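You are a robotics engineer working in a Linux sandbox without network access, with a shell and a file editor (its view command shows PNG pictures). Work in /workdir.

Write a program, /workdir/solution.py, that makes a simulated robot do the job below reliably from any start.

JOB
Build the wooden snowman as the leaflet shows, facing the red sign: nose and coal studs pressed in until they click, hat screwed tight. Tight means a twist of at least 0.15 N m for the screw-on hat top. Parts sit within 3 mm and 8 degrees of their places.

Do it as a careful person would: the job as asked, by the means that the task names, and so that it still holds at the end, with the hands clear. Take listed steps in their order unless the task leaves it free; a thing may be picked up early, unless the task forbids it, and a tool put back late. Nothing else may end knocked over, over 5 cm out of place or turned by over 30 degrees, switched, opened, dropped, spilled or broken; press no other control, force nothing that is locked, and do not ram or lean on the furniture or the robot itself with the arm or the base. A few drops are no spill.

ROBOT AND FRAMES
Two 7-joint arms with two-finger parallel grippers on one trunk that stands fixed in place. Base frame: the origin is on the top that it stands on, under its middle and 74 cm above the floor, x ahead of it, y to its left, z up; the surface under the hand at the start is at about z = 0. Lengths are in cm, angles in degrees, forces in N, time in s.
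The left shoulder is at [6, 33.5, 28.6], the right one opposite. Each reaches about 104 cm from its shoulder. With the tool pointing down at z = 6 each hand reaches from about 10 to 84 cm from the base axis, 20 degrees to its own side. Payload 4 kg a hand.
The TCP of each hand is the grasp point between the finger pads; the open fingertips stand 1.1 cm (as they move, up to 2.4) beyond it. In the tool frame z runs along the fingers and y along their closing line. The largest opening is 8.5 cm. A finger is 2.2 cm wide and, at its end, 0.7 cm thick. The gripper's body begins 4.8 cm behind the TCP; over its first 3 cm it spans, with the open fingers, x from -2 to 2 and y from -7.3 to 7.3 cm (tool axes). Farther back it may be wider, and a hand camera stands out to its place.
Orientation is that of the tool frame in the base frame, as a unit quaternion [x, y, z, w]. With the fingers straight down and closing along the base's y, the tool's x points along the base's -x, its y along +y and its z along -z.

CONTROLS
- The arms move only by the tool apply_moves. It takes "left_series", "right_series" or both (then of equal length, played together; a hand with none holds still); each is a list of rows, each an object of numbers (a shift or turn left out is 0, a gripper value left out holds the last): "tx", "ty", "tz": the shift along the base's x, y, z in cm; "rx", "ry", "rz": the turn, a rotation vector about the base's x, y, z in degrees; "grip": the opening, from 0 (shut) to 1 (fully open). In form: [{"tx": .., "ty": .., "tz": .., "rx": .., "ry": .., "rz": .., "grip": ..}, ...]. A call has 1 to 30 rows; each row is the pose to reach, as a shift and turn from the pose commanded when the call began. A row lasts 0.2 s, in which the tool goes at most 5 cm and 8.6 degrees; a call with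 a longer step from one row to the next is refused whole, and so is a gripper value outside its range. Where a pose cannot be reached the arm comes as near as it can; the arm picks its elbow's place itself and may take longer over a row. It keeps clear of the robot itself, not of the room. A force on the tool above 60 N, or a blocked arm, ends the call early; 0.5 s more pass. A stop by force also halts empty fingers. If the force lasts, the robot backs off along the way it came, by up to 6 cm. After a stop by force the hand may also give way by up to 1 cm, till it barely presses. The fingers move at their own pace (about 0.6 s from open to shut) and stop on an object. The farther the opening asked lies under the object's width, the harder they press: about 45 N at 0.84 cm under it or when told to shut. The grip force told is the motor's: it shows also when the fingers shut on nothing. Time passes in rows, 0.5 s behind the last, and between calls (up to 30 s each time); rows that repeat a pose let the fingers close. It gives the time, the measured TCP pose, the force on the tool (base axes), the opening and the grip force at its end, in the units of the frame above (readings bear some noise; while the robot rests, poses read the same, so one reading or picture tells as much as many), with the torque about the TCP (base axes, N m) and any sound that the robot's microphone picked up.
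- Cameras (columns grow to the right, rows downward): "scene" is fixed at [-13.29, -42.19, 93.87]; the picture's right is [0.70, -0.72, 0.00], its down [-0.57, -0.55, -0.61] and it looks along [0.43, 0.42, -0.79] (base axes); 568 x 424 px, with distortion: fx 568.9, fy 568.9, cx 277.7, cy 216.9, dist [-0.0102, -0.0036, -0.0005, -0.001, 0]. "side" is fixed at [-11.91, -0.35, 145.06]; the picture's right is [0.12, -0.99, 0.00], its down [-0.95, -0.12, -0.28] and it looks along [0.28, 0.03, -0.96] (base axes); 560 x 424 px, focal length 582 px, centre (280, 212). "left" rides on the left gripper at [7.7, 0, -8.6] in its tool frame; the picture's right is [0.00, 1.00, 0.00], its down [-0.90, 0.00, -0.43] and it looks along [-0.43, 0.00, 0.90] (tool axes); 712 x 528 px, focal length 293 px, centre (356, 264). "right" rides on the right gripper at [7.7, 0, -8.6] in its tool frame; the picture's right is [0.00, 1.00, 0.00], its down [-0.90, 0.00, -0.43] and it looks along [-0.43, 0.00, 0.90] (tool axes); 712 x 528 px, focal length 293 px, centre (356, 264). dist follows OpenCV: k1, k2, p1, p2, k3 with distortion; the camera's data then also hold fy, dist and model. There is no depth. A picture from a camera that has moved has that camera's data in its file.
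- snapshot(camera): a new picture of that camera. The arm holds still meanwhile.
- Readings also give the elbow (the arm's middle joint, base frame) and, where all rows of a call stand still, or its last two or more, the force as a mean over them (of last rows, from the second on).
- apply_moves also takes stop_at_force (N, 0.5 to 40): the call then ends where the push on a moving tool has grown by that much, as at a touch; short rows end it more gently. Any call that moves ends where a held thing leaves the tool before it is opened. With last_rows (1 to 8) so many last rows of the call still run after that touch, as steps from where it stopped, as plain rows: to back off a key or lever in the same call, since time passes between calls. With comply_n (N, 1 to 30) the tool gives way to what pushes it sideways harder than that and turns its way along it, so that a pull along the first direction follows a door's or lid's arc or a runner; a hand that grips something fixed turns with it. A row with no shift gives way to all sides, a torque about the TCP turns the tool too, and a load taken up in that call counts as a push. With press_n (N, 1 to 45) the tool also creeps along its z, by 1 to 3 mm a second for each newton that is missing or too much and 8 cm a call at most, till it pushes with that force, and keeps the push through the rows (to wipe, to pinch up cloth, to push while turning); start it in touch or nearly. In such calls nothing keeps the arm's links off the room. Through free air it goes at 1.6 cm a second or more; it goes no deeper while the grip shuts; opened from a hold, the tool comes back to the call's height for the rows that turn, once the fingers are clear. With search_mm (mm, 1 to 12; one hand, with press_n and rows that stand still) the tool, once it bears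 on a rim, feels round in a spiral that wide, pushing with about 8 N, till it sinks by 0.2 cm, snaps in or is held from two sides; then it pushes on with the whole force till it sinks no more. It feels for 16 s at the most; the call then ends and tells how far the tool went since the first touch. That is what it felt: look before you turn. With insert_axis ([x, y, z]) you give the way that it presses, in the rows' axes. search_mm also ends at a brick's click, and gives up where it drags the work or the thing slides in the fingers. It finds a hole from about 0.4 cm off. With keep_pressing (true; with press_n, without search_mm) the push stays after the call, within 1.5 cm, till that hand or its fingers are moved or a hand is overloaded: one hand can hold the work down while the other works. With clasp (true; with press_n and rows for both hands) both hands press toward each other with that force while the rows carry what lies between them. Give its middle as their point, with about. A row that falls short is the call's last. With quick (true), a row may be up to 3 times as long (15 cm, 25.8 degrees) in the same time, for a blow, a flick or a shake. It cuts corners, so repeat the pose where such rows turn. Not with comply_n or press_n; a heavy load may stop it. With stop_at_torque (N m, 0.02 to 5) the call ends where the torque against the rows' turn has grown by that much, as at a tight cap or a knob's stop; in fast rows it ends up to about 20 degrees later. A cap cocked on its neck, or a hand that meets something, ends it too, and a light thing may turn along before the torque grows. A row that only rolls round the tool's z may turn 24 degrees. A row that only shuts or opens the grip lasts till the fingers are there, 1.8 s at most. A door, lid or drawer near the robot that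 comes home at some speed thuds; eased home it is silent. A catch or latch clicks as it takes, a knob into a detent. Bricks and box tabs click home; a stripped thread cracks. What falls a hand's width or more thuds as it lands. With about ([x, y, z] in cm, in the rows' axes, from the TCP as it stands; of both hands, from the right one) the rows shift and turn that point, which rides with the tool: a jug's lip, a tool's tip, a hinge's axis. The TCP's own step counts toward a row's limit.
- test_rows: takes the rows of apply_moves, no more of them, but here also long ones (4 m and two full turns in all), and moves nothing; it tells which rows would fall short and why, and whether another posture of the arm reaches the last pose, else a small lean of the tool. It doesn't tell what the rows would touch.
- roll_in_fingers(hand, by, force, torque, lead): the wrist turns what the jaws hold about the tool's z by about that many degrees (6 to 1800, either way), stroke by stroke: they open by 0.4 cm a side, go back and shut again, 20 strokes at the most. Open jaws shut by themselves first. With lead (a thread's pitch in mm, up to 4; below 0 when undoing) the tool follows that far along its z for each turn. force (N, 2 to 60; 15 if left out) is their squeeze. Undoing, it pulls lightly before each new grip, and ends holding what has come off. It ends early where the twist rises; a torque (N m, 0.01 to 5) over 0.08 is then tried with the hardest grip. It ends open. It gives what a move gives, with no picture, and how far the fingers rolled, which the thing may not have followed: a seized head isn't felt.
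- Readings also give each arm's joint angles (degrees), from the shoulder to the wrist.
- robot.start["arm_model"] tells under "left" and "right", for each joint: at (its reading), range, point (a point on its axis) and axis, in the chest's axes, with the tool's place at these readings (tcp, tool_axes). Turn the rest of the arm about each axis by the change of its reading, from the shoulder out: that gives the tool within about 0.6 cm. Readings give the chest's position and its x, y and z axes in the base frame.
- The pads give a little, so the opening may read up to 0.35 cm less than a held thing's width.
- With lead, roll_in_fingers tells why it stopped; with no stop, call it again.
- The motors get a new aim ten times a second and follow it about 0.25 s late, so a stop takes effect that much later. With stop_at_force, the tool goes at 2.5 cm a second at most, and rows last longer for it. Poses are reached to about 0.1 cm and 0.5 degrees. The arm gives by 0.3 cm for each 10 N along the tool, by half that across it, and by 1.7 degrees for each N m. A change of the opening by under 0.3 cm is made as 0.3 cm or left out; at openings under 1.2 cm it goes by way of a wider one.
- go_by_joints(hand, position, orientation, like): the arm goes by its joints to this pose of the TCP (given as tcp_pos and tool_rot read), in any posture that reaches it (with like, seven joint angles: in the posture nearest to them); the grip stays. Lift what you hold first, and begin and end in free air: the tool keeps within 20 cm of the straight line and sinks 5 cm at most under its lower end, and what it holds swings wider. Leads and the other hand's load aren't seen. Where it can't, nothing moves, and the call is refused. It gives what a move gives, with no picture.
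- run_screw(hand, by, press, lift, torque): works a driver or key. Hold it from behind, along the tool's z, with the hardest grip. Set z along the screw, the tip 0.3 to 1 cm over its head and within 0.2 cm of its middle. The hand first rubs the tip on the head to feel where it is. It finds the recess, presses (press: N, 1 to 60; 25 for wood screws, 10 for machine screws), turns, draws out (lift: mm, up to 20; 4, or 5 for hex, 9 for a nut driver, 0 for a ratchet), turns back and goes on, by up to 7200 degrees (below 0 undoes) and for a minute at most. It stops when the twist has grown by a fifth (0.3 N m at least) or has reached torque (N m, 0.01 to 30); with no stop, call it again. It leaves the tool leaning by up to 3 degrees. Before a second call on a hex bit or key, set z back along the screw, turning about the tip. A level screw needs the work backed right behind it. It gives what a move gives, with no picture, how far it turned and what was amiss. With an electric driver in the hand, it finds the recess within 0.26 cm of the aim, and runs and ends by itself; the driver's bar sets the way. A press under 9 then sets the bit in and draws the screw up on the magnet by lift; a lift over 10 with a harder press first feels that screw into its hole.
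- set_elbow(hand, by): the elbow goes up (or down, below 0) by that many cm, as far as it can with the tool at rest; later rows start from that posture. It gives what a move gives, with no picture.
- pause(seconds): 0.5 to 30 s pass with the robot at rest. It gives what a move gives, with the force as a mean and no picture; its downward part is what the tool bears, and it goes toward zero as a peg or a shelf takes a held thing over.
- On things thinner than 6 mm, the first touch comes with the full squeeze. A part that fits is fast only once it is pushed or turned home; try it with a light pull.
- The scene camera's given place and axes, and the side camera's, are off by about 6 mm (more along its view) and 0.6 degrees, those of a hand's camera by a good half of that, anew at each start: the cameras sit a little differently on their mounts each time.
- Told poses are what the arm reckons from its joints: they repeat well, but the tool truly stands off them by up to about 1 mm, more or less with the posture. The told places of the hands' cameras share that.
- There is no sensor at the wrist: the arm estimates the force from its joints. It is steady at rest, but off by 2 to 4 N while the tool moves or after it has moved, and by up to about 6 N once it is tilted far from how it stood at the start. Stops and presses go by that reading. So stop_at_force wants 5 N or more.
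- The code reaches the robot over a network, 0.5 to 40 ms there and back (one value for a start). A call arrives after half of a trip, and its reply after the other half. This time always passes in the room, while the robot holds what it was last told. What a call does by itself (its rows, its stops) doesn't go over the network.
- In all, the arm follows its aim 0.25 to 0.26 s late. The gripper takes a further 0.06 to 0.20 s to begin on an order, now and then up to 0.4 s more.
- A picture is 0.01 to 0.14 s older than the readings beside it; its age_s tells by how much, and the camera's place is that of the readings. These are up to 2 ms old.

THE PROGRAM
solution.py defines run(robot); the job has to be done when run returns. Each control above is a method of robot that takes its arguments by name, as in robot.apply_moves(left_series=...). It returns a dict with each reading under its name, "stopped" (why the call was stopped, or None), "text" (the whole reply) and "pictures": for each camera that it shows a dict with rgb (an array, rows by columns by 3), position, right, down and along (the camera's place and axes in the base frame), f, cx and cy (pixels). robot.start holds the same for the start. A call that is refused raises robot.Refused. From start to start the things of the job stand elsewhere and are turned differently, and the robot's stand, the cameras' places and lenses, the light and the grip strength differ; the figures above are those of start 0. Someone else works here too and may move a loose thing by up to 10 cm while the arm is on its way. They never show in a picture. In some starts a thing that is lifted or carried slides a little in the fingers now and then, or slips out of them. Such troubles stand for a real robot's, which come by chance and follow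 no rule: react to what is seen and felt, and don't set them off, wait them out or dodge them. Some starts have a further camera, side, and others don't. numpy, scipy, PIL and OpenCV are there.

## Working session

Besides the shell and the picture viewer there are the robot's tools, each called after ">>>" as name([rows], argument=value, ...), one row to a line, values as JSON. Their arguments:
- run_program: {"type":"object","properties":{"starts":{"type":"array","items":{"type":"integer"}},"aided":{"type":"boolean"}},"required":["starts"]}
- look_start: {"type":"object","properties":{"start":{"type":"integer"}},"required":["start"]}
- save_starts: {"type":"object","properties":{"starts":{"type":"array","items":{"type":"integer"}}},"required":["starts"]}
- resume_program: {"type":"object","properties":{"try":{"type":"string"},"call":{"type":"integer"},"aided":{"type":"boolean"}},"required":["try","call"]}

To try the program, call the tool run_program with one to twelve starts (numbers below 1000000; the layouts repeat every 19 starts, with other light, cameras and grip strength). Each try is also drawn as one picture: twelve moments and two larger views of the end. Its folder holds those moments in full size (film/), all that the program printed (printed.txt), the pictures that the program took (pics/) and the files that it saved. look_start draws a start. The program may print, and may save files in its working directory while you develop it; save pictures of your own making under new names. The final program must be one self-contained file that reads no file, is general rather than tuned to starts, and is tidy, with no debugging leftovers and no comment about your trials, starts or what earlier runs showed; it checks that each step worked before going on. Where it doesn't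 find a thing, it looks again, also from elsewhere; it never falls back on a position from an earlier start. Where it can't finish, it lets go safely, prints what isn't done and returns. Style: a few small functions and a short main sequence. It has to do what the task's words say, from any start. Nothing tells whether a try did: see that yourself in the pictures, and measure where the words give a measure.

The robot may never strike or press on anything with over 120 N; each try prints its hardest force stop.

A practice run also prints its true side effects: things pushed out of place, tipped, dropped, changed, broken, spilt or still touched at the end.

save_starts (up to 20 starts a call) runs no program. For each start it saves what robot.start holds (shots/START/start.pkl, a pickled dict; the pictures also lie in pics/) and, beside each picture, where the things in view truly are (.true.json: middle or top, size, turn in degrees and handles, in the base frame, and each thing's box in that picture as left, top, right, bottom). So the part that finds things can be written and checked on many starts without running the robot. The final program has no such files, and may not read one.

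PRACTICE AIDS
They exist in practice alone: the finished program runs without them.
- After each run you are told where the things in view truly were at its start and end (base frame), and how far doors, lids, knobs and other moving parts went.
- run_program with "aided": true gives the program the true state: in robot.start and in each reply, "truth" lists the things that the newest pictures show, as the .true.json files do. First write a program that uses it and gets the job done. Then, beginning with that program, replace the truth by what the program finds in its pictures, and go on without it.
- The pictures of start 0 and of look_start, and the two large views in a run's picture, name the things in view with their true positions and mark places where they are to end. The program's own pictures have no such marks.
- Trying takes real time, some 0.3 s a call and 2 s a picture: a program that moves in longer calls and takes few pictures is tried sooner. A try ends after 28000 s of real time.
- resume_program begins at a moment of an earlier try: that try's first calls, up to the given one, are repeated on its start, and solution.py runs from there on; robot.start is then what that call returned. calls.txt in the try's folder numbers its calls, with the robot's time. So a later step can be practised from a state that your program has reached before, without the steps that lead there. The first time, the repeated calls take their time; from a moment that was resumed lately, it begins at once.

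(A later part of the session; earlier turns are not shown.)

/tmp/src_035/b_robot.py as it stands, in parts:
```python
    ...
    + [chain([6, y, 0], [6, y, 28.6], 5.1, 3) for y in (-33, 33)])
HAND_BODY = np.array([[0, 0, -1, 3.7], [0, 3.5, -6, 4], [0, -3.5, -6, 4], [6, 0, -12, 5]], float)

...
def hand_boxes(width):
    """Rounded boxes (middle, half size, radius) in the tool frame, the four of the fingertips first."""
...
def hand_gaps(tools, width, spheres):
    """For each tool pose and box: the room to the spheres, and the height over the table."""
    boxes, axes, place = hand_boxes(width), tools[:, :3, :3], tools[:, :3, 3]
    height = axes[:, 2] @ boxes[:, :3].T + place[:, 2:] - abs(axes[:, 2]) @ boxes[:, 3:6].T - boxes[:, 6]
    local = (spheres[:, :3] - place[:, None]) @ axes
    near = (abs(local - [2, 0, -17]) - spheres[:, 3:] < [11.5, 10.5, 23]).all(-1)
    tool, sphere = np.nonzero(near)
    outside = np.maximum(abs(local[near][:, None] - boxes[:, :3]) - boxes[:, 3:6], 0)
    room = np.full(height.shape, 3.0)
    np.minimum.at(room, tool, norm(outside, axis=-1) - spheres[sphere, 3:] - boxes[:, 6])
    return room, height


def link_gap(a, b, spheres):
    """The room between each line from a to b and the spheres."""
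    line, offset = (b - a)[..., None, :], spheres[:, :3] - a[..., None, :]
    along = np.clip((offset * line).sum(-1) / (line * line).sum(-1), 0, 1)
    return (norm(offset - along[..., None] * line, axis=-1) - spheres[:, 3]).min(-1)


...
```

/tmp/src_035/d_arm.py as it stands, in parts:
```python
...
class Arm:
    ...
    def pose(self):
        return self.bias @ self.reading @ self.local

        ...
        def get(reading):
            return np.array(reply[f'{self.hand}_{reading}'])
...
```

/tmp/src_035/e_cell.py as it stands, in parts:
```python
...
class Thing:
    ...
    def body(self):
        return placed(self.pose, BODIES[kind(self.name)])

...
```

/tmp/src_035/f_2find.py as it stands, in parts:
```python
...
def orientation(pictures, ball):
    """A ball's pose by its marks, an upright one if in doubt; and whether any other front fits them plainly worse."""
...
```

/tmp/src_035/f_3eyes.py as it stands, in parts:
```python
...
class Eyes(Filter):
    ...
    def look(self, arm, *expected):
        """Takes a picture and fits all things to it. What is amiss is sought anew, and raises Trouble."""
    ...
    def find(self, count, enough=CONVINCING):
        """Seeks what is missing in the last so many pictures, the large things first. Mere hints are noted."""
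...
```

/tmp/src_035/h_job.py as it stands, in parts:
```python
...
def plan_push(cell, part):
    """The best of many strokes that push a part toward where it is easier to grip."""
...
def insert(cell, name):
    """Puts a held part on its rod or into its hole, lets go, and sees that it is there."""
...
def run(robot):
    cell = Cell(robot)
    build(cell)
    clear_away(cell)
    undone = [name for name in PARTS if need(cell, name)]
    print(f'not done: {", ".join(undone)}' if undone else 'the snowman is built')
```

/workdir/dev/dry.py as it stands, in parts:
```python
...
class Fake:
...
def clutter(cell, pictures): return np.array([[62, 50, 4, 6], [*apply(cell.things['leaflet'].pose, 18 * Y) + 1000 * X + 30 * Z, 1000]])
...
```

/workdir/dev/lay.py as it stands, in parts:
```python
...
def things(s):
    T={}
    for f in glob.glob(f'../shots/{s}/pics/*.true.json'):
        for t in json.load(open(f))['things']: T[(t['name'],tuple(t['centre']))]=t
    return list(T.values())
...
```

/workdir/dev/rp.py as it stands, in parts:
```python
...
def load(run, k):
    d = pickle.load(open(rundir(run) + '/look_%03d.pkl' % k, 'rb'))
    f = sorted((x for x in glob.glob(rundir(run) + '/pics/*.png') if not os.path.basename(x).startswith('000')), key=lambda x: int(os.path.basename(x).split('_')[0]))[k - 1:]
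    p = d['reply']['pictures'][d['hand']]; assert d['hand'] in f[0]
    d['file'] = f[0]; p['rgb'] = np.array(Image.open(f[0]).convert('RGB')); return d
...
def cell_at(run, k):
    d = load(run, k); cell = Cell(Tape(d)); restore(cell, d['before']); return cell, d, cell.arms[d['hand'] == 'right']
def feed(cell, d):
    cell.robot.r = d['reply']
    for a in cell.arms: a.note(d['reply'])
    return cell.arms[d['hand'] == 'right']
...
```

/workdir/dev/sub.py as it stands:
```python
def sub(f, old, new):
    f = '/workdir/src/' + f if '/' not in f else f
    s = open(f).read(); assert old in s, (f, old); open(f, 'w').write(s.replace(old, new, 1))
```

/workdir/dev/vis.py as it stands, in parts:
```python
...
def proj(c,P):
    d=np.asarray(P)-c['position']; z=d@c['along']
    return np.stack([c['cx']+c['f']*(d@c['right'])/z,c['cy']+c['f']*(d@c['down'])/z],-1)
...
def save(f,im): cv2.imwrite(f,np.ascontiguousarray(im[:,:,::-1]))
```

>>> run_program(starts=[452,453,454,455,456,457,458,459,463,464,466,485], aided=false)

```text
start 452: the program ran to its end; ended at 1704 s after 876 calls; force stops 0; side effects: none; picture: runs/035_start452/film.png
truly, at the start (base frame, cm): snowman stand middle [34.2, -4.1, 9.3], turned -89.0 degrees; big snowball middle [19.3, 4.3, 2.7], turned -70.0 degrees; middle snowball middle [21.1, 20.2, 2.3], turned -72.0 degrees; snowman head middle [32.4, 14.8, 1.9], turned -92.0 degrees; knitted scarf ring middle [44.1, 20.3, 0.5], turned -32.0 degrees; top hat brim middle [18.0, -39.9, 0.6], turned -174.0 degrees; twig arm middle [42.2, -23.6, 3.5], turned 1.0 degrees; twig arm middle [42.3, -28.6, 3.5], turned 1.0 degrees; little fir tree middle [46.1, -9.6, 3.6], turned 23.0 degrees; toy broom middle [42.6, -39.6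, 4.8], turned -89.0 degrees; screw-on hat top middle [28.5, -20.8, 1.2], turned 166.0 degrees; carrot nose middle [49.5, -33.8, 0.6], turned -130.0 degrees; coal stud middle [37.3, -13.9, 0.7], turned 90.0 degrees; coal stud middle [23.1, -14.2, 0.7], turned -170.0 degrees; snowman leaflet middle [60.4, -2.9, 13.3], turned -91.0 degrees; peg board middle [39.6, -31.6, 0.9], turned -89.0 degrees
truly, at the end (base frame, cm): snowman stand middle [31.9, 13.1, 9.3], turned -70.0 degrees; big snowball middle [32.0, 13.1, 4.5], turned -72.0 degrees; middle snowball middle [31.9, 13.1, 9.4], turned -71.0 degrees; snowman head middle [32.0, 13.1, 14.4], turned -72.0 degrees; knitted scarf ring middle [31.9, 13.0, 12.1], turned -29.0 degrees; top hat brim middle [31.9, 13.1, 16.8], turned -177.0 degrees; twig arm middle [30.7, 16.4, 11.7], turned -9.0 degrees; twig arm middle [33.0, 9.8, 11.7], turned -26.0 degrees; little fir tree middle [30.8, 18.1, 4.2], turned 177.0 degrees; toy broom middle [32.1, 7.9, 4.9], turned 156.0 degrees; screw-on hat top middle [31.9, 13.1, 18.6], turned -151.0 degrees; carrot nose middle [29.2, 12.2, 14.4], turned -72.0 degrees; coal stud middle [29.6, 12.3, 9.4], turned -71.0 degrees; coal stud middle [29.2, 12.2, 4.5], turned -72.0 degrees
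brim: there is no way to get at the brim
the snowman is built

start 453: the program ran to its end; ended at 1923 s after 964 calls; force stops 0; side effects: none; picture: runs/035_start453/film.png
truly, at the start (base frame, cm): snowman stand middle [34.7, 8.3, 9.3], turned -180.0 degrees; big snowball middle [27.5, 21.2, 2.7], turned -97.0 degrees; middle snowball middle [31.4, 29.6, 2.3], turned -81.0 degrees; snowman head middle [39.6, 22.7, 1.9], turned -68.0 degrees; knitted scarf ring middle [19.8, 31.5, 0.5], turned -68.0 degrees; top hat brim middle [17.0, 13.1, 0.6], turned 32.0 degrees; twig arm middle [39.0, -9.4, 3.5], turned -2.0 degrees; twig arm middle [38.8, -14.4, 3.5], turned -2.0 degrees; little fir tree middle [53.1, -24.2, 3.6], turned -119.0 degrees; toy broom middle [38.4, -25.4, 4.8], turned -92.0 degrees; screw-on hat top middle [12.6, -4.5, 1.2], turned 12.0 degrees; carrot nose middle [18.9, -17.0, 0.6], turned -146.0 degrees; coal stud middle [22.9, -12.4, 0.7], turned -85.0 degrees; coal stud middle [26.0, -10.8, 0.7], turned 23.0 degrees; snowman leaflet middle [56.4, 5.2, 13.3], turned -81.0 degrees; peg board middle [35.9, -17.3, 0.9], turned -92.0 degrees
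truly, at the end (base frame, cm): snowman stand middle [32.4, 8.0, 9.3], turned -78.0 degrees; big snowball middle [32.5, 8.1, 4.5], turned -80.0 degrees; middle snowball middle [32.4, 8.0, 9.4], turned -79.0 degrees; snowman head middle [32.4, 8.1, 14.4], turned -78.0 degrees; knitted scarf ring middle [32.4, 8.0, 12.1], turned 3.0 degrees; top hat brim middle [32.4, 8.1, 16.8], turned 134.0 degrees; twig arm middle [33.0, 4.6, 11.7], turned -116.0 degrees; twig arm middle [31.7, 11.4, 11.7], turned 139.0 degrees; little fir tree middle [31.9, 13.2, 4.2], turned -146.0 degrees; toy broom middle [31.9, 2.8, 4.9], turned -148.0 degrees; screw-on hat top middle [32.4, 8.0, 18.6], turned -37.0 degrees; carrot nose middle [29.6, 7.5, 14.4], turned 102.0 degrees; coal stud middle [30.0, 7.5, 9.4], turned -79.0 degrees; coal stud middle [29.7, 7.5, 4.5], turned -80.0 degrees
stand: the part slipped out of the fingers
stand: the part slipped out of the fingers
head: the part slipped out of the fingers
nose: the nose did not click
twig2: the part slipped out of the fingers
the snowman is built

start 454: the program ran to its end; ended at 2022 s after 1003 calls; force stops 0; side effects: none; picture: runs/035_start454/film.png
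truly, at the start (base frame, cm): snowman stand middle [17.6, 12.3, 9.3], turned 81.0 degrees; big snowball middle [23.0, 25.7, 2.7], turned -74.0 degrees; middle snowball middle [17.3, 37.4, 2.3], turned -143.0 degrees; snowman head middle [41.3, 20.7, 1.9], turned -64.0 degrees; knitted scarf ring middle [30.5, 26.9, 0.5], turned 150.0 degrees; top hat brim middle [6.9, -12.7, 0.6], turned 78.0 degrees; twig arm middle [38.8, -7.3, 3.5], turned 2.0 degrees; twig arm middle [38.9, -12.3, 3.5], turned 2.0 degrees; little fir tree middle [32.0, 13.5, 3.6], turned -85.0 degrees; toy broom middle [39.3, -23.3, 4.8], turned -88.0 degrees; screw-on hat top middle [11.5, -5.3, 1.2], turned -65.0 degrees; carrot nose middle [33.7, 4.2, 0.6], turned -47.0 degrees; coal stud middle [39.7, 14.3, 0.7], turned 123.0 degrees; coal stud middle [17.1, -2.9, 0.7], turned -52.0 degrees; peg board middle [36.2, -15.4, 0.9], turned -88.0 degrees; snowman leaflet middle [56.9, 13.4, 13.3], turned -90.0 degrees
truly, at the end (base frame, cm): snowman stand middle [32.4, 8.1, 9.3], turned -71.0 degrees; big snowball middle [32.5, 8.1, 4.5], turned -72.0 degrees; middle snowball middle [32.5, 8.2, 9.4], turned -70.0 degrees; snowman head middle [32.4, 8.1, 14.4], turned -72.0 degrees; knitted scarf ring middle [32.4, 8.1, 12.1], turned -162.0 degrees; top hat brim middle [32.4, 8.1, 16.8], turned 141.0 degrees; twig arm middle [33.6, 4.9, 11.7], turned -157.0 degrees; twig arm middle [31.2, 11.4, 11.7], turned -8.0 degrees; little fir tree middle [31.3, 13.1, 4.2], turned -9.0 degrees; toy broom middle [32.5, 2.9, 4.9], turned 73.0 degrees; screw-on hat top middle [32.4, 8.1, 18.6], turned -84.0 degrees; carrot nose middle [29.7, 7.2, 14.4], turned -72.0 degrees; coal stud middle [30.2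, 7.3, 9.4], turned -70.0 degrees; coal stud middle [29.8, 7.2, 4.5], turned -72.0 degrees; carousel pillar middle [37.5, -76.0, 7.1], turned -90.0 degrees
stand: not where it should be: tree
big: not where it should be: brim
hat: not where it should be: hat
the snowman is built

start 455: the program ran to its end; ended at 1952 s after 1014 calls; force stops 0; side effects: none; picture: runs/035_start455/film.png
truly, at the start (base frame, cm): snowman stand middle [24.8, 15.2, 9.3], turned -7.0 degrees; big snowball middle [25.8, 30.4, 2.7], turned -41.0 degrees; middle snowball middle [34.6, 45.2, 2.3], turned -139.0 degrees; snowman head middle [37.7, 24.4, 1.9], turned -88.0 degrees; knitted scarf ring middle [40.9, 34.4, 0.5], turned 34.0 degrees; top hat brim middle [23.2, -5.2, 0.6], turned -97.0 degrees; twig arm middle [37.6, -4.5, 3.5], turned -1.0 degrees; twig arm middle [37.5, -9.5, 3.5], turned -1.0 degrees; little fir tree middle [24.9, -18.4, 3.6], turned 52.0 degrees; toy broom middle [37.4, -20.5, 4.8], turned -91.0 degrees; screw-on hat top middle [46.6, -10.8, 1.2], turned -78.0 degrees; carrot nose middle [11.8, -0.2, 0.6], turned -37.0 degrees; coal stud middle [27.4, 3.3, 0.7], turned 78.0 degrees; coal stud middle [43.4, 12.7, 0.7], turned 47.0 degrees; snowman leaflet middle [57.6, 14.5, 13.3], turned -94.0 degrees; peg board middle [34.7, -12.5, 0.9], turned -91.0 degrees
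truly, at the end (base frame, cm): snowman stand middle [32.4, 13.6, 9.3], turned -73.0 degrees; big snowball middle [32.4, 13.6, 4.5], turned -73.0 degrees; middle snowball middle [32.4, 13.6, 9.4], turned -74.0 degrees; snowman head middle [32.4, 13.6, 14.4], turned -73.0 degrees; knitted scarf ring middle [32.3, 13.6, 12.1], turned -54.0 degrees; top hat brim middle [32.4, 13.6, 16.8], turned -36.0 degrees; twig arm middle [33.3, 10.3, 11.8], turned -24.0 degrees; twig arm middle [31.4, 16.9, 11.7], turned -109.0 degrees; little fir tree middle [31.4, 18.6, 4.2], turned 70.0 degrees; toy broom middle [32.3, 8.4, 4.9], turned -58.0 degrees; screw-on hat top middle [32.4, 13.6, 18.6], turned 20.0 degrees; carrot nose middle [29.6, 12.8, 14.4], turned 107.0 degrees; coal stud middle [29.7, 12.8, 4.5], turned 107.0 degrees; coal stud middle [30.0, 12.9, 9.4], turned -74.0 degrees
stud1: the fingers missed the stud
nose: the nose did not click
nose: the nose did not click
nose: the nose did not click
nose: the nose did not click
nose: not where it should be: nose
the snowman is built

start 456: the program ran to its end; ended at 1856 s after 966 calls; force stops 0; side effects: none; picture: runs/035_start456/film.png
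truly, at the start (base frame, cm): snowman stand middle [15.4, -8.4, 9.3], turned 102.0 degrees; big snowball middle [26.8, 9.9, 2.7], turned -97.0 degrees; middle snowball middle [27.1, 29.1, 2.3], turned -137.0 degrees; snowman head middle [39.7, 25.8, 1.9], turned -46.0 degrees; knitted scarf ring middle [30.4, 44.7, 0.5], turned -5.0 degrees; top hat brim middle [17.3, 7.6, 0.6], turned -154.0 degrees; twig arm middle [40.3, -9.9, 3.5], turned 2.0 degrees; twig arm middle [40.5, -14.9, 3.5], turned 2.0 degrees; little fir tree middle [30.2, -2.5, 3.6], turned 39.0 degrees; toy broom middle [41.0, -25.9, 4.8], turned -88.0 degrees; screw-on hat top middle [34.0, 12.4, 1.2], turned -43.0 degrees; carrot nose middle [39.4, 17.3, 0.6], turned 86.0 degrees; coal stud middle [36.6, -3.9, 0.7], turned 93.0 degrees; coal stud middle [45.8, -32.2, 0.7], turned -94.0 degrees; snowman leaflet middle [57.5, 5.5, 13.3], turned -92.0 degrees; peg board middle [37.9, -18.0, 0.9], turned -88.0 degrees
truly, at the end (base frame, cm): snowman stand middle [29.9, 14.0, 9.3], turned -70.0 degrees; big snowball middle [29.9, 14.0, 4.5], turned -70.0 degrees; middle snowball middle [29.9, 14.0, 9.4], turned -69.0 degrees; snowman head middle [29.9, 14.0, 14.4], turned -69.0 degrees; knitted scarf ring middle [29.9, 14.0, 12.1], turned -82.0 degrees; top hat brim middle [29.9, 14.0, 16.8], turned -157.0 degrees; twig arm middle [31.2, 10.8, 11.7], turned -126.0 degrees; twig arm middle [28.6, 17.2, 11.7], turned -82.0 degrees; little fir tree middle [28.7, 19.0, 4.2], turned 156.0 degrees; toy broom middle [30.2, 8.7, 4.9], turned 67.0 degrees; screw-on hat top middle [29.9, 14.0, 18.6], turned -81.0 degrees; carrot nose middle [27.2, 13.0, 14.4], turned -69.0 degrees; coal stud middle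 [27.3, 13.0, 4.5], turned -70.0 degrees; coal stud middle [27.7, 13.1, 9.4], turned -69.0 degrees
stand: not where it should be: big
stand: the big does not lie as it seemed to
the snowman is built

start 457: the program ran to its end; ended at 1778 s after 885 calls; force stops 0; side effects: none; picture: runs/035_start457/film.png
truly, at the start (base frame, cm): snowman stand middle [30.7, 9.4, 9.3], turned -60.0 degrees; big snowball middle [21.2, 26.9, 2.7], turned -88.0 degrees; middle snowball middle [29.1, 36.6, 2.3], turned -120.0 degrees; snowman head middle [27.9, 26.4, 1.9], turned -85.0 degrees; knitted scarf ring middle [41.3, 35.8, 0.5], turned -108.0 degrees; top hat brim middle [9.2, 18.8, 0.6], turned -133.0 degrees; twig arm middle [35.7, -8.2, 3.5], turned 1.0 degrees; twig arm middle [35.7, -13.2, 3.5], turned 1.0 degrees; little fir tree middle [8.8, 5.3, 3.6], turned -118.0 degrees; toy broom middle [35.9, -24.2, 4.8], turned -89.0 degrees; screw-on hat top middle [21.0, -12.6, 1.2], turned 34.0 degrees; carrot nose middle [6.5, -6.6, 0.6], turned 14.0 degrees; coal stud middle [38.8, 24.5, 0.7], turned -150.0 degrees; coal stud middle [14.8, -2.8, 0.7], turned 140.0 degrees; snowman leaflet middle [54.4, 7.2, 13.3], turned -87.0 degrees; wood paint pot middle [58.5, 48.6, 3.1], turned -65.0 degrees
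truly, at the end (base frame, cm): snowman stand middle [32.0, 14.2, 9.3], turned -70.0 degrees; big snowball middle [32.1, 14.2, 4.5], turned -70.0 degrees; middle snowball middle [32.1, 14.2, 9.4], turned -71.0 degrees; snowman head middle [32.0, 14.2, 14.4], turned -71.0 degrees; knitted scarf ring middle [32.0, 14.2, 12.1], turned -142.0 degrees; top hat brim middle [32.0, 14.2, 16.8], turned -160.0 degrees; twig arm middle [33.2, 10.9, 11.7], turned -164.0 degrees; twig arm middle [30.9, 17.4, 11.7], turned -11.0 degrees; little fir tree middle [30.8, 19.2, 4.2], turned -60.0 degrees; toy broom middle [32.2, 8.9, 4.9], turned 171.0 degrees; screw-on hat top middle [32.0, 14.2, 18.6], turned 72.0 degrees; carrot nose middle [29.3, 13.2, 14.4], turned -71.0 degrees; coal stud middle [29.8, 13.4, 9.4], turned -71.0 degrees; coal stud middle [29.4, 13.2, 4.5], turned -70.0 degrees; carousel pillar middle [37.5, -76.0, 7.1], turned -90.0 degrees
nose: the nose could not be gripped as it lay
the snowman is built

start 458: the program ran to its end; ended at 1757 s after 914 calls; force stops 0; side effects: none; picture: runs/035_start458/film.png
truly, at the start (base frame, cm): snowman stand middle [30.7, 1.5, 9.3], turned -84.0 degrees; big snowball middle [17.3, 15.8, 2.7], turned -96.0 degrees; middle snowball middle [34.4, 35.1, 2.3], turned -116.0 degrees; snowman head middle [33.5, 19.9, 1.9], turned -60.0 degrees; knitted scarf ring middle [45.3, 35.9, 0.5], turned -33.0 degrees; top hat brim middle [31.4, -39.8, 0.6], turned 61.0 degrees; twig arm middle [41.2, -12.0, 3.5], turned -2.0 degrees; twig arm middle [41.0, -17.0, 3.5], turned -2.0 degrees; little fir tree middle [16.5, -5.2, 3.6], turned 121.0 degrees; toy broom middle [40.7, -28.0, 4.8],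 turned -92.0 degrees; screw-on hat top middle [21.5, -29.6, 1.2], turned -84.0 degrees; carrot nose middle [48.5, -8.8, 0.6], turned 45.0 degrees; coal stud middle [17.9, -19.6, 0.7], turned 148.0 degrees; coal stud middle [43.7, -2.4, 0.7], turned 161.0 degrees; snowman leaflet middle [61.6, 10.4, 13.3], turned -91.0 degrees; peg board middle [38.1, -19.9, 0.9], turned -92.0 degrees
truly, at the end (base frame, cm): snowman stand middle [32.5, 7.2, 9.3], turned -72.0 degrees; big snowball middle [32.5, 7.3, 4.5], turned -72.0 degrees; middle snowball middle [32.5, 7.3, 9.4], turned -74.0 degrees; snowman head middle [32.5, 7.3, 14.4], turned -73.0 degrees; knitted scarf ring middle [32.4, 7.2, 12.1], turned 44.0 degrees; top hat brim middle [32.5, 7.2, 16.8], turned -42.0 degrees; twig arm middle [33.5, 3.9, 11.7], turned -135.0 degrees; twig arm middle [31.5, 10.6, 11.7], turned -75.0 degrees; little fir tree middle [31.5, 12.3, 4.2], turned -171.0 degrees; toy broom middle [32.4, 2.0, 4.9], turned 129.0 degrees; screw-on hat top middle [32.5, 7.2, 18.6], turned -61.0 degrees; carrot nose middle [29.7, 6.4, 14.4], turned -73.0 degrees; coal stud middle [30.1, 6.6, 9.4], turned -74.0 degrees; coal stud middle [29.8, 6.4, 4.5], turned -72.0 degrees
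middle: not where it should be: middle
scarf: the part slipped out of the fingers
the snowman is built

start 459: the program did not end by itself; ended at 651 s after 341 calls; force stops 0; side effects: none; picture: runs/035_start459/film.png
truly, at the start (base frame, cm): snowman stand middle [19.6, 0.6, 9.3], turned -72.0 degrees; big snowball middle [16.4, 17.8, 2.7], turned -34.0 degrees; middle snowball middle [23.7, 28.6, 2.3], turned -128.0 degrees; snowman head middle [30.3, 14.6, 1.9], turned -105.0 degrees; knitted scarf ring middle [31.6, 27.3, 0.5], turned 85.0 degrees; top hat brim middle [16.3, -18.1, 0.6], turned -72.0 degrees; twig arm middle [43.2, -1.3, 3.5], turned -9.0 degrees; twig arm middle [42.5, -6.2, 3.5], turned -9.0 degrees; little fir tree middle [37.9, -25.0, 3.6], turned -4.0 degrees; toy broom middle [40.8, -17.1, 4.8], turned -99.0 degrees; screw-on hat top middle [23.1, -19.0, 1.2], turned -68.0 degrees; carrot nose middle [40.9, 18.9, 0.6], turned 127.0 degrees; coal stud middle [19.7, -12.1, 0.7], turned -115.0 degrees; coal stud middle [29.0, -23.6, 0.7], turned 76.0 degrees; snowman leaflet middle [59.4, 10.5, 13.3], turned -85.0 degrees; peg board middle [39.3, -8.8, 0.9], turned -99.0 degrees
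truly, at the end (base frame, cm): snowman stand middle [32.0, 14.0, 9.3], turned -70.0 degrees; big snowball middle [32.1, 13.9, 4.5], turned -70.0 degrees; middle snowball middle [32.0, 14.0, 9.5], turned -70.0 degrees; snowman head middle [32.1, 14.0, 14.5], turned -70.0 degrees; knitted scarf ring middle [32.0, 14.0, 12.2], turned 75.0 degrees; top hat brim middle [16.3, -18.1, 0.6], turned -72.0 degrees; twig arm middle [43.2, -1.3, 3.5], turned -9.0 degrees; twig arm middle [42.5, -6.2, 3.5], turned -9.0 degrees; little fir tree middle [37.9, -25.0, 3.6], turned -4.0 degrees; toy broom middle [40.8, -17.1, 4.8], turned -99.0 degrees; screw-on hat top middle [23.1, -19.0, 1.2], turned -68.0 degrees; carrot nose middle [28.5, -5.8, 0.6], turned -174.0 degrees; coal stud middle [19.7, -12.1, 0.7], turned -115.0 degrees; coal stud middle [29.0, -23.6, 0.7], turned 76.0 degrees; peg board middle [39.3, -8.8, 0.9], turned -99.0 degrees; snowman leaflet middle [59.4, 10.5, 13.3], turned -85.0 degrees

start 463: the program ran to its end; ended at 2157 s after 1131 calls; force stops 0; side effects: none; picture: runs/035_start463/film.png
truly, at the start (base frame, cm): snowman stand middle [18.6, 2.2, 9.3], turned -85.0 degrees; big snowball middle [23.0, 22.1, 2.7], turned -85.0 degrees; middle snowball middle [40.9, 28.1, 2.3], turned -89.0 degrees; snowman head middle [33.5, 26.4, 1.9], turned -48.0 degrees; knitted scarf ring middle [39.5, 9.6, 0.5], turned 0.0 degrees; top hat brim middle [34.1, -3.6, 0.6], turned -168.0 degrees; twig arm middle [40.7, -12.5, 3.5], turned -15.0 degrees; twig arm middle [39.4, -17.4, 3.5], turned -15.0 degrees; little fir tree middle [42.2, 15.0, 3.6], turned -84.0 degrees; toy broom middle [36.6, -28.0, 4.8], turned -105.0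 degrees; screw-on hat top middle [15.0, -13.8, 1.2], turned 142.0 degrees; carrot nose middle [37.7, 3.7, 0.6], turned 107.0 degrees; coal stud middle [32.5, 3.2, 0.7], turned -21.0 degrees; coal stud middle [21.3, -11.1, 0.7], turned -140.0 degrees; snowman leaflet middle [57.9, 8.1, 13.3], turned -91.0 degrees; peg board middle [36.0, -19.6, 0.9], turned -105.0 degrees
truly, at the end (base frame, cm): snowman stand middle [33.2, 13.2, 9.3], turned -71.0 degrees; big snowball middle [33.2, 13.1, 4.5], turned -70.0 degrees; middle snowball middle [33.2, 13.1, 9.4], turned -70.0 degrees; snowman head middle [33.2, 13.2, 14.4], turned -74.0 degrees; knitted scarf ring middle [33.1, 13.1, 12.1], turned 24.0 degrees; top hat brim middle [33.2, 13.1, 16.8], turned 173.0 degrees; twig arm middle [34.3, 9.9, 11.8], turned -154.0 degrees; twig arm middle [32.0, 16.4, 11.7], turned 4.0 degrees; little fir tree middle [32.1, 18.2, 4.2], turned -168.0 degrees; toy broom middle [33.3, 7.9, 4.9], turned -146.0 degrees; screw-on hat top middle [33.2, 13.2, 18.6], turned 120.0 degrees; carrot nose middle [30.5, 12.3, 14.4], turned -74.0 degrees; coal stud middle [30.9, 12.3, 9.4], turned -70.0 degrees; coal stud middle [30.5, 12.2, 4.5], turned -70.0 degrees
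head: the fingers missed the head
nose: not where it should be: nose
nose: the part slipped out of the fingers
the snowman is built

start 464: the program ran to its end; ended at 1936 s after 1004 calls; force stops 0; side effects: none; picture: runs/035_start464/film.png
truly, at the start (base frame, cm): snowman stand middle [13.6, 10.9, 9.3], turned 84.0 degrees; big snowball middle [19.7, 25.6, 2.7], turned -45.0 degrees; middle snowball middle [21.7, 34.7, 2.3], turned -80.0 degrees; snowman head middle [29.8, 26.5, 1.9], turned -45.0 degrees; knitted scarf ring middle [28.2, 5.7, 0.5], turned 17.0 degrees; top hat brim middle [21.3, -2.6, 0.6], turned 24.0 degrees; twig arm middle [35.3, -3.5, 3.5], turned 8.0 degrees; twig arm middle [36.0, -8.5, 3.5], turned 8.0 degrees; little fir tree middle [40.3, 4.3, 3.6], turned 155.0 degrees; toy broom middle [37.5, -19.4, 4.8], turned -82.0 degrees; screw-on hat top middle [7.5, -13.7, 1.2], turned 120.0 degrees; carrot nose middle [39.5, 11.3, 0.6], turned 70.0 degrees; coal stud middle [13.4, -4.8, 0.7], turned -81.0 degrees; coal stud middle [31.5, 11.2, 0.7], turned -36.0 degrees; snowman leaflet middle [55.0, 14.4, 13.3], turned -87.0 degrees; peg board middle [33.6, -11.8, 0.9], turned -82.0 degrees
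truly, at the end (base frame, cm): snowman stand middle [33.2, 21.3, 9.3], turned -70.0 degrees; big snowball middle [33.2, 21.3, 4.5], turned -70.0 degrees; middle snowball middle [33.2, 21.3, 9.4], turned -70.0 degrees; snowman head middle [33.1, 21.3, 14.4], turned -70.0 degrees; knitted scarf ring middle [33.1, 21.4, 12.1], turned 51.0 degrees; top hat brim middle [33.1, 21.3, 16.8], turned 73.0 degrees; twig arm middle [34.3, 18.0, 11.8], turned 163.0 degrees; twig arm middle [32.0, 24.6, 11.7], turned -116.0 degrees; little fir tree middle [32.0, 26.4, 4.2], turned 160.0 degrees; toy broom middle [33.4, 16.1, 4.9], turned 156.0 degrees; screw-on hat top middle [33.2, 21.3, 18.6], turned 78.0 degrees; carrot nose middle [30.4, 20.4, 14.4], turned 110.0 degrees; coal stud middle [30.9, 20.5, 9.4], turned -71.0 degrees; coal stud middle [30.5, 20.4, 4.5], turned -70.0 degrees; carousel pillar middle [37.5, -76.0, 7.1], turned -90.0 degrees
big: not where it should be: hat
head: the right arm fell short
head: the right arm fell short
head: the right arm fell short
head: the right arm fell short
head: the right arm fell short
head: the right arm fell short
head: the right arm fell short
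nose: not where it should be: nose
the snowman is built

start 466: the program ran to its end; ended at 1755 s after 924 calls; force stops 0; side effects: none; picture: runs/035_start466/film.png
truly, at the start (base frame, cm): snowman stand middle [26.9, 13.1, 9.3], turned -4.0 degrees; big snowball middle [21.5, 27.3, 2.7], turned -83.0 degrees; middle snowball middle [29.7, 33.8, 2.3], turned -95.0 degrees; snowman head middle [32.3, 25.4, 1.9], turned -62.0 degrees; knitted scarf ring middle [12.5, 26.1, 0.5], turned -7.0 degrees; top hat brim middle [10.1, -1.6, 0.6], turned -41.0 degrees; twig arm middle [35.4, -6.3, 3.5], turned -4.0 degrees; twig arm middle [35.1, -11.3, 3.5], turned -4.0 degrees; little fir tree middle [17.9, -19.5, 3.6], turned 63.0 degrees; toy broom middle [34.3, -22.3, 4.8], turned -94.0 degrees; screw-on hat top middle [8.0, 8.8, 1.2], turned -165.0 degrees; carrot nose middle [46.7, -17.1, 0.6], turned -128.0 degrees; coal stud middle [37.0, 6.7, 0.7], turned -63.0 degrees; coal stud middle [17.2, 15.6, 0.7], turned 95.0 degrees; snowman leaflet middle [52.9, 18.8, 13.3], turned -96.0 degrees; wood paint pot middle [58.5, 48.6, 3.1], turned -65.0 degrees
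truly, at the end (base frame, cm): snowman stand middle [29.3, 13.0, 9.3], turned -71.0 degrees; big snowball middle [29.3, 13.1, 4.5], turned -69.0 degrees; middle snowball middle [29.3, 13.1, 9.4], turned -71.0 degrees; snowman head middle [29.3, 13.0, 14.4], turned -72.0 degrees; knitted scarf ring middle [29.3, 13.0, 12.1], turned 164.0 degrees; top hat brim middle [29.3, 13.0, 16.8], turned -97.0 degrees; twig arm middle [30.4, 9.8, 11.7], turned 69.0 degrees; twig arm middle [28.2, 16.3, 11.7], turned -13.0 degrees; little fir tree middle [28.3, 18.0, 4.2], turned 135.0 degrees; toy broom middle [29.4, 7.8, 4.9], turned 164.0 degrees; screw-on hat top middle [29.3, 13.0, 18.6], turned -138.0 degrees; carrot nose middle [26.6, 12.1, 14.4], turned -72.0 degrees; coal stud middle [26.7, 12.1, 4.5], turned -69.0 degrees; coal stud middle [27.0, 12.3, 9.4], turned -71.0 degrees; carousel pillar middle [37.5, -76.0, 7.1], turned -90.0 degrees
big: not where it should be: big
the snowman is built

start 485: the program ran to its end; ended at 1808 s after 883 calls; force stops 0; side effects: none; picture: runs/035_start485/film.png
truly, at the start (base frame, cm): snowman stand middle [26.9, 13.1, 9.3], turned -4.0 degrees; big snowball middle [21.5, 27.3, 2.7], turned -83.0 degrees; middle snowball middle [29.7, 33.8, 2.3], turned -95.0 degrees; snowman head middle [32.3, 25.4, 1.9], turned -62.0 degrees; knitted scarf ring middle [12.5, 26.1, 0.5], turned -7.0 degrees; top hat brim middle [10.1, -1.6, 0.6], turned -41.0 degrees; twig arm middle [35.4, -6.3, 3.5], turned -4.0 degrees; twig arm middle [35.1, -11.3, 3.5], turned -4.0 degrees; little fir tree middle [17.9, -19.5, 3.6], turned 63.0 degrees; toy broom middle [34.3, -22.3, 4.8], turned -94.0 degrees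; screw-on hat top middle [8.0, 8.8, 1.2], turned -165.0 degrees; carrot nose middle [46.7, -17.1, 0.6], turned -128.0 degrees; coal stud middle [37.0, 6.7, 0.7], turned -63.0 degrees; coal stud middle [17.2, 15.6, 0.7], turned 95.0 degrees; snowman leaflet middle [52.9, 18.8, 13.3], turned -96.0 degrees; peg board middle [32.1, -14.1, 0.9], turned -94.0 degrees
truly, at the end (base frame, cm): snowman stand middle [29.1, 13.1, 9.3], turned -69.0 degrees; big snowball middle [29.2, 13.1, 4.5], turned -69.0 degrees; middle snowball middle [29.2, 13.1, 9.4], turned -70.0 degrees; snowman head middle [29.2, 13.1, 14.4], turned -69.0 degrees; knitted scarf ring middle [29.1, 13.1, 12.1], turned -45.0 degrees; top hat brim middle [29.1, 13.0, 16.8], turned 18.0 degrees; twig arm middle [30.4, 9.8, 11.7], turned -108.0 degrees; twig arm middle [28.0, 16.3, 11.7], turned -98.0 degrees; little fir tree middle [27.9, 18.0, 4.2], turned 107.0 degrees; toy broom middle [29.4, 7.8, 4.9], turned 128.0 degrees; screw-on hat top middle [29.1, 13.1, 18.6], turned -46.0 degrees; carrot nose middle [26.5, 12.1, 14.4], turned -69.0 degrees; coal stud middle [26.5, 12.1, 4.5], turned -69.0 degrees; coal stud middle [26.9, 12.3, 9.4], turned -70.0 degrees; carousel pillar middle [37.5, -76.0, 7.1], turned -90.0 degrees
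stand: not where it should be: brim
scarf: not where it should be: hat
brim: there is no way to get at the brim
the snowman is built
```

```bash
cd /workdir/runs/035_start459; ls -la . | head -20; cat printed.txt | tail -20; tail -14 calls.txt; ls -la --time-style=full-iso pics | sort -k7 | tail -3; for s in 452 458 463; do ls -la --time-style=full-iso ../035_start$s/pics | sort -k7 | tail -1; done; free -m; cat /sys/fs/cgroup/memory.max /sys/fs/cgroup/memory.events /sys/fs/cgroup/memory.peak 2>&1; dmesg 2>/dev/null | tail -5
```

```text
total 1516
drwxr-xr-x   4 agent agent    4096 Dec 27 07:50 .
drwxr-xr-x 152 agent agent    4096 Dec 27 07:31 ..
-rw-r--r--   1 agent agent    8056 Jan  1  1970 calls.txt
drwxr-xr-x   2 agent agent    4096 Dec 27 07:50 film
-rw-r--r--   1 agent agent 1424382 Jan  1  1970 film.png
drwxr-xr-x   2 agent agent    4096 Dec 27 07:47 pics
-rw-r--r--   1 agent agent       0 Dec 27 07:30 printed.txt
-rw-r--r--   1 agent agent  100457 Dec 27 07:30 solution.py
328 630.1 s apply_moves
329 632.8 s apply_moves
330 633.7 s apply_moves
331 635.1 s apply_moves
332 636.0 s apply_moves
333 637.4 s apply_moves
334 638.9 s apply_moves
335 641.0 s go_by_joints
336 643.2 s go_by_joints
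337 645.3 s go_by_joints
338 647.6 s go_by_joints
339 649.7 s go_by_joints
340 651.2 s go_by_joints
341 651.2 s snapshot
-rw-r--r-- 1 agent agent 502853 1970-01-01 00:00:00.000000000 +0000 382_right.png
drwxr-xr-x 2 agent agent   4096 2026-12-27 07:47:04.256204901 +0000 .
drwxr-xr-x 4 agent agent   4096 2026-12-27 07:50:48.029952611 +0000 ..
drwxr-xr-x 4 agent agent   4096 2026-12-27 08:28:03.653852211 +0000 ..
drwxr-xr-x 4 agent agent   4096 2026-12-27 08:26:45.293855730 +0000 ..
drwxr-xr-x 4 agent agent   4096 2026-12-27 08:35:00.437833494 +0000 ..
               total        used        free      shared  buff/cache   available
Mem:            3984         397        3468          13         377        3587
Swap:              0           0           0
cat: /sys/fs/cgroup/memory.max: No such file or directory
cat: /sys/fs/cgroup/memory.events: No such file or directory
cat: /sys/fs/cgroup/memory.peak: No such file or directory
```

View /workdir/runs/035_start459/film.png

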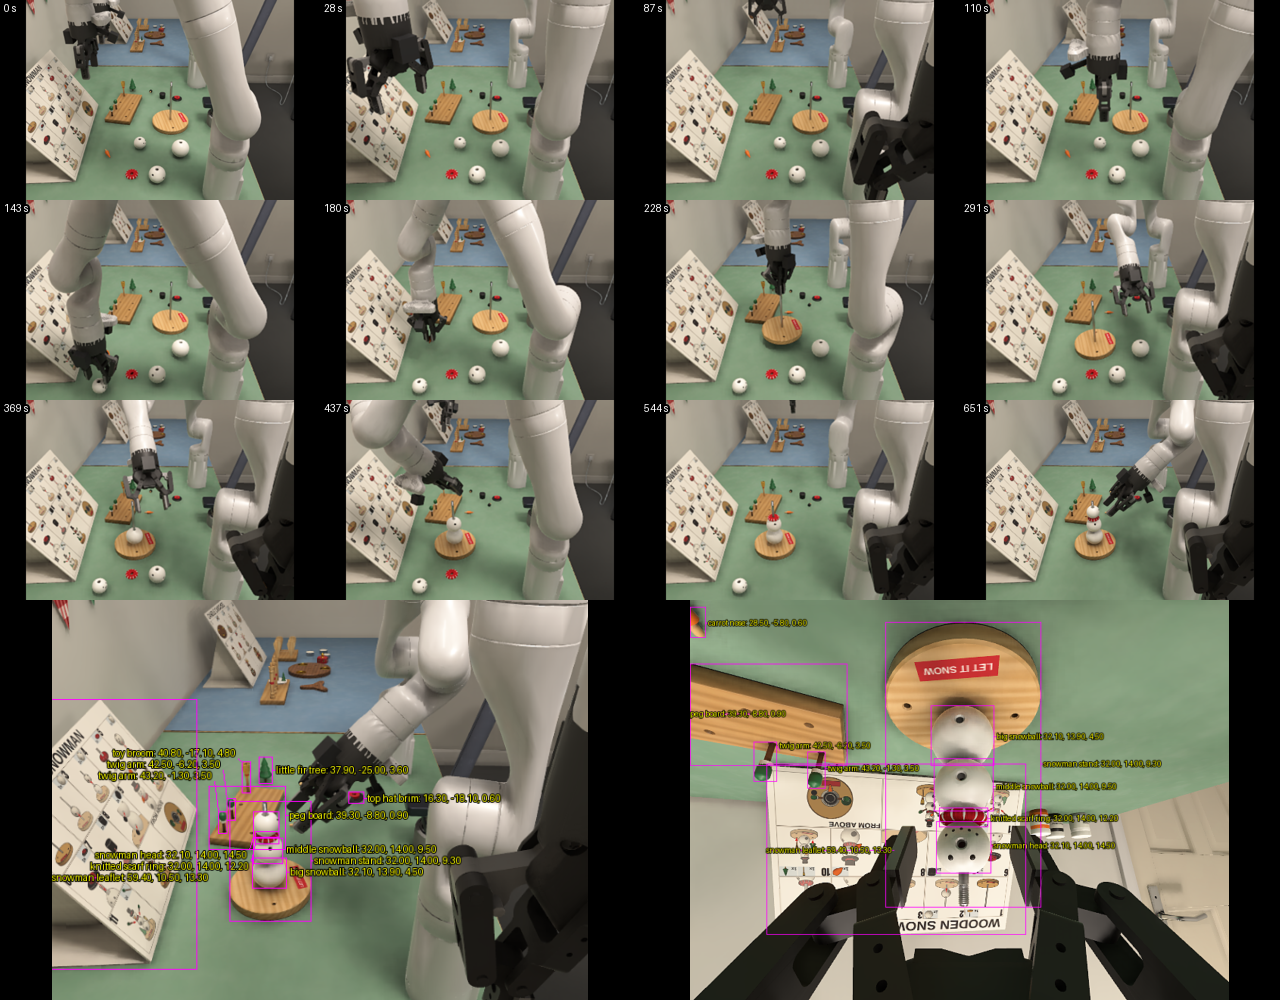

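```bash
cd /workdir/dev; export OMP_NUM_THREADS=1; cat > t69.py <<'E'
# peak memory per function in a dry run
import dry, tracemalloc, resource
from dry import *
P={}
def watch(n):
    f=getattr(dry,n)
    def g(*a,**k):
        b=tracemalloc.get_traced_memory()[0]; tracemalloc.reset_peak(); r=f(*a,**k); p=(tracemalloc.get_traced_memory()[1]-b)/1e6
        key=n,sys._getframe(1).f_code.co_name,sys._getframe(2).f_code.co_name,sys._getframe(3).f_code.co_name; P[key]=max(P.get(key,0),p); return r
    setattr(dry,n,g)
for n in ('hand_gaps','arm_gap'): watch(n)
print('rss at start',resource.getrusage(0).ru_maxrss//1024)
tracemalloc.start(); dry.LOGFILE='/tmp/t69.txt'; dry.MOST_STEPS=14
run(Fake(3))
for k,v in sorted(P.items(),key=lambda i:-i[1])[:8]: print(k,'%.0f MB'%v)
print('rss',resource.getrusage(0).ru_maxrss//1024)
E
cat > t70.py <<'E'
import rp, resource, tracemalloc
from rp import *
rp.log=lambda *a:None
r=lambda:resource.getrusage(0).ru_maxrss//1024
print('start',r())
cell,d,arm=cell_at('033:430',1)
tracemalloc.start()
for k in range(1,7):
    d=load('033:430',k); tracemalloc.reset_peak(); cell.eyes.look(feed(cell,d)); print('look',k,r(),[x//1000000 for x in tracemalloc.get_traced_memory()])
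tracemalloc.reset_peak(); cell.eyes.find(6); print('find',r(),[x//1000000 for x in tracemalloc.get_traced_memory()])
tracemalloc.reset_peak(); clutter(cell,cell.eyes.pictures[-6:]); print('clutter',r(),[x//1000000 for x in tracemalloc.get_traced_memory()])
tracemalloc.reset_peak(); orientation(cell.eyes.pictures[-4:],cell.things['head']); print('orient',r(),[x//1000000 for x in tracemalloc.get_traced_memory()])
E
(timeout 170 python t69.py > /tmp/o1.txt 2>&1 & timeout 170 python t70.py > /tmp/o2.txt 2>&1; wait); cat /tmp/o1.txt /tmp/o2.txt | cut -c1-200
```

```text
rss at start 78
not done: head, brim, hat, stud1, stud2, nose, broom, tree, twig1, twig2
('hand_gaps', 'rate', 'best_way', 'view') 40 MB
('hand_gaps', 'rate', 'delivery_merit', '<genexpr>') 21 MB
('arm_gap', 'best_postures', 'rate', 'best_way') 17 MB
('hand_gaps', 'rate', 'delivery_merit', 'plan_transfer') 12 MB
('hand_gaps', 'clearance', 'is_free', 'route') 10 MB
('hand_gaps', 'rate', 'plan_transfer', 'plan_transfer') 8 MB
('arm_gap', 'best_postures', 'rate', 'delivery_merit') 6 MB
('arm_gap', 'best_postures', 'rate', 'plan_transfer') 6 MB
rss 124
start 81
look 1 150 [11, 64]
look 2 163 [22, 75]
look 3 173 [32, 85]
look 4 183 [42, 96]
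look 5 196 [53, 106]
look 6 205 [63, 116]
find 225 [64, 106]
clutter 225 [64, 65]
orient 225 [64, 83]
```

```bash
cd /workdir/dev; export OMP_NUM_THREADS=1; cat > t71.py <<'E'
import rp, resource, hashlib
from rp import *
rp.log=lambda *a:None
cell,d,arm=cell_at('033:430',40)
for a in cell.arms: a.way_out=None; a.course=[]
part=cell.things['brim']; print(len(part.body()),part.base,part.pose[:3,3])
t=time.time(); w=plan_push(cell,part); print(w and (round(w.value,6),w.index),'%.1fs'%(time.time()-t),resource.getrusage(0).ru_maxrss//1024,'MB')
E
timeout 100 python t71.py & 
grep -c 'did not click' ../runs/0{28,29,30,31,32,33}_*/printed.txt | grep -v ':0'; grep -h -B12 '!! click_in' ../runs/03[0-3]_*/log.txt | grep -v go_by | cut -c1-170 | tail -24; grep -l 'no way to get at' ../runs/*/printed.txt; wait
```

```text
../runs/021_start204/printed.txt
../runs/026_start316/printed.txt
../runs/029_start412/printed.txt
../runs/029_start413/printed.txt
../runs/029_start414/printed.txt
../runs/032_start427/printed.txt
../runs/035_start452/printed.txt
../runs/035_start485/printed.txt
267 None [ 20.71 -24.35   0.  ]
(np.float64(3.053212), np.int64(712)) 8.9s 563 MB
```

```bash
cd /workdir/dev; export OMP_NUM_THREADS=1; cat > /tmp/e5.py <<'E'
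import sys; sys.path.insert(0,'/workdir/dev')
from sub import sub
sub('b_robot.py','''    boxes, axes, place = hand_boxes(width), tools[:, :3, :3], tools[:, :3, 3]
''','''    if len(tools) > 1 and len(tools) * len(spheres) > MOST_PAIRS:
        return tuple(map(np.concatenate, zip(*[hand_gaps(half, width, spheres) for half in np.array_split(tools, 2)])))
    boxes, axes, place = hand_boxes(width), tools[:, :3, :3], tools[:, :3, 3]
''')
sub('b_robot.py','''    line, offset = (b - a)[..., None, :], spheres[:, :3] - a[..., None, :]
''','''    if a.ndim > 1 and len(a) > 1 and a.size * len(spheres) > 3 * MOST_PAIRS:
        return np.concatenate([link_gap(*half, spheres) for half in zip(np.array_split(a, 2), np.array_split(b, 2))])
    line, offset = (b - a)[..., None, :], spheres[:, :3] - a[..., None, :]
''')
sub('b_robot.py','''HAND_BODY = ''','''# Gaps are worked out for so many pairs of a pose and a sphere at a time, to spare memory.
MOST_PAIRS = 60000
HAND_BODY = ''')
E
python /tmp/e5.py; timeout 100 python t71.py &
cat > t72.py <<'E'
import sys,glob,os,numpy as np,cv2,vis
run=sys.argv[1]; P=np.array(eval(sys.argv[2]))
snaps=[l.split()[:2] for l in open(run+'/calls.txt') if 'snapshot' in l]
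f=sorted((x for x in glob.glob(run+'/pics/*.png') if not os.path.basename(x).startswith('000')),key=lambda x:int(os.path.basename(x).split('_')[0]))
ims=[]
for (c,t),x in zip(snaps,f):
    if not int(sys.argv[3])<=float(t)<=int(sys.argv[4]): continue
    p=vis.load(x); d=np.linalg.norm(p['position']-P); u,v=vis.proj(p,P)
    if d>23 or not(0<u<712 and 0<v<528): continue
    h=int(5.5*293/d); im=cv2.getRectSubPix(p['rgb'],(2*h,2*h),(float(u),float(v))); im=cv2.resize(im,(220,220),interpolation=cv2.INTER_CUBIC); cv2.putText(im,c+' '+t,(4,16),0,.5,(255,255,0),2); ims.append(im)
ims+=[ims[0]*0]*(-len(ims)%6)
vis.save('/tmp/a.png',np.vstack([np.hstack(ims[i:i+6]) for i in range(0,len(ims),6)]))
E
python t72.py ../runs/035_start455 '[30.6,13.1,14.4]' 1270 1560; wait
```

```text
267 None [ 20.71 -24.35   0.  ]
(np.float64(3.053212), np.int64(712)) 7.1s 115 MB
```

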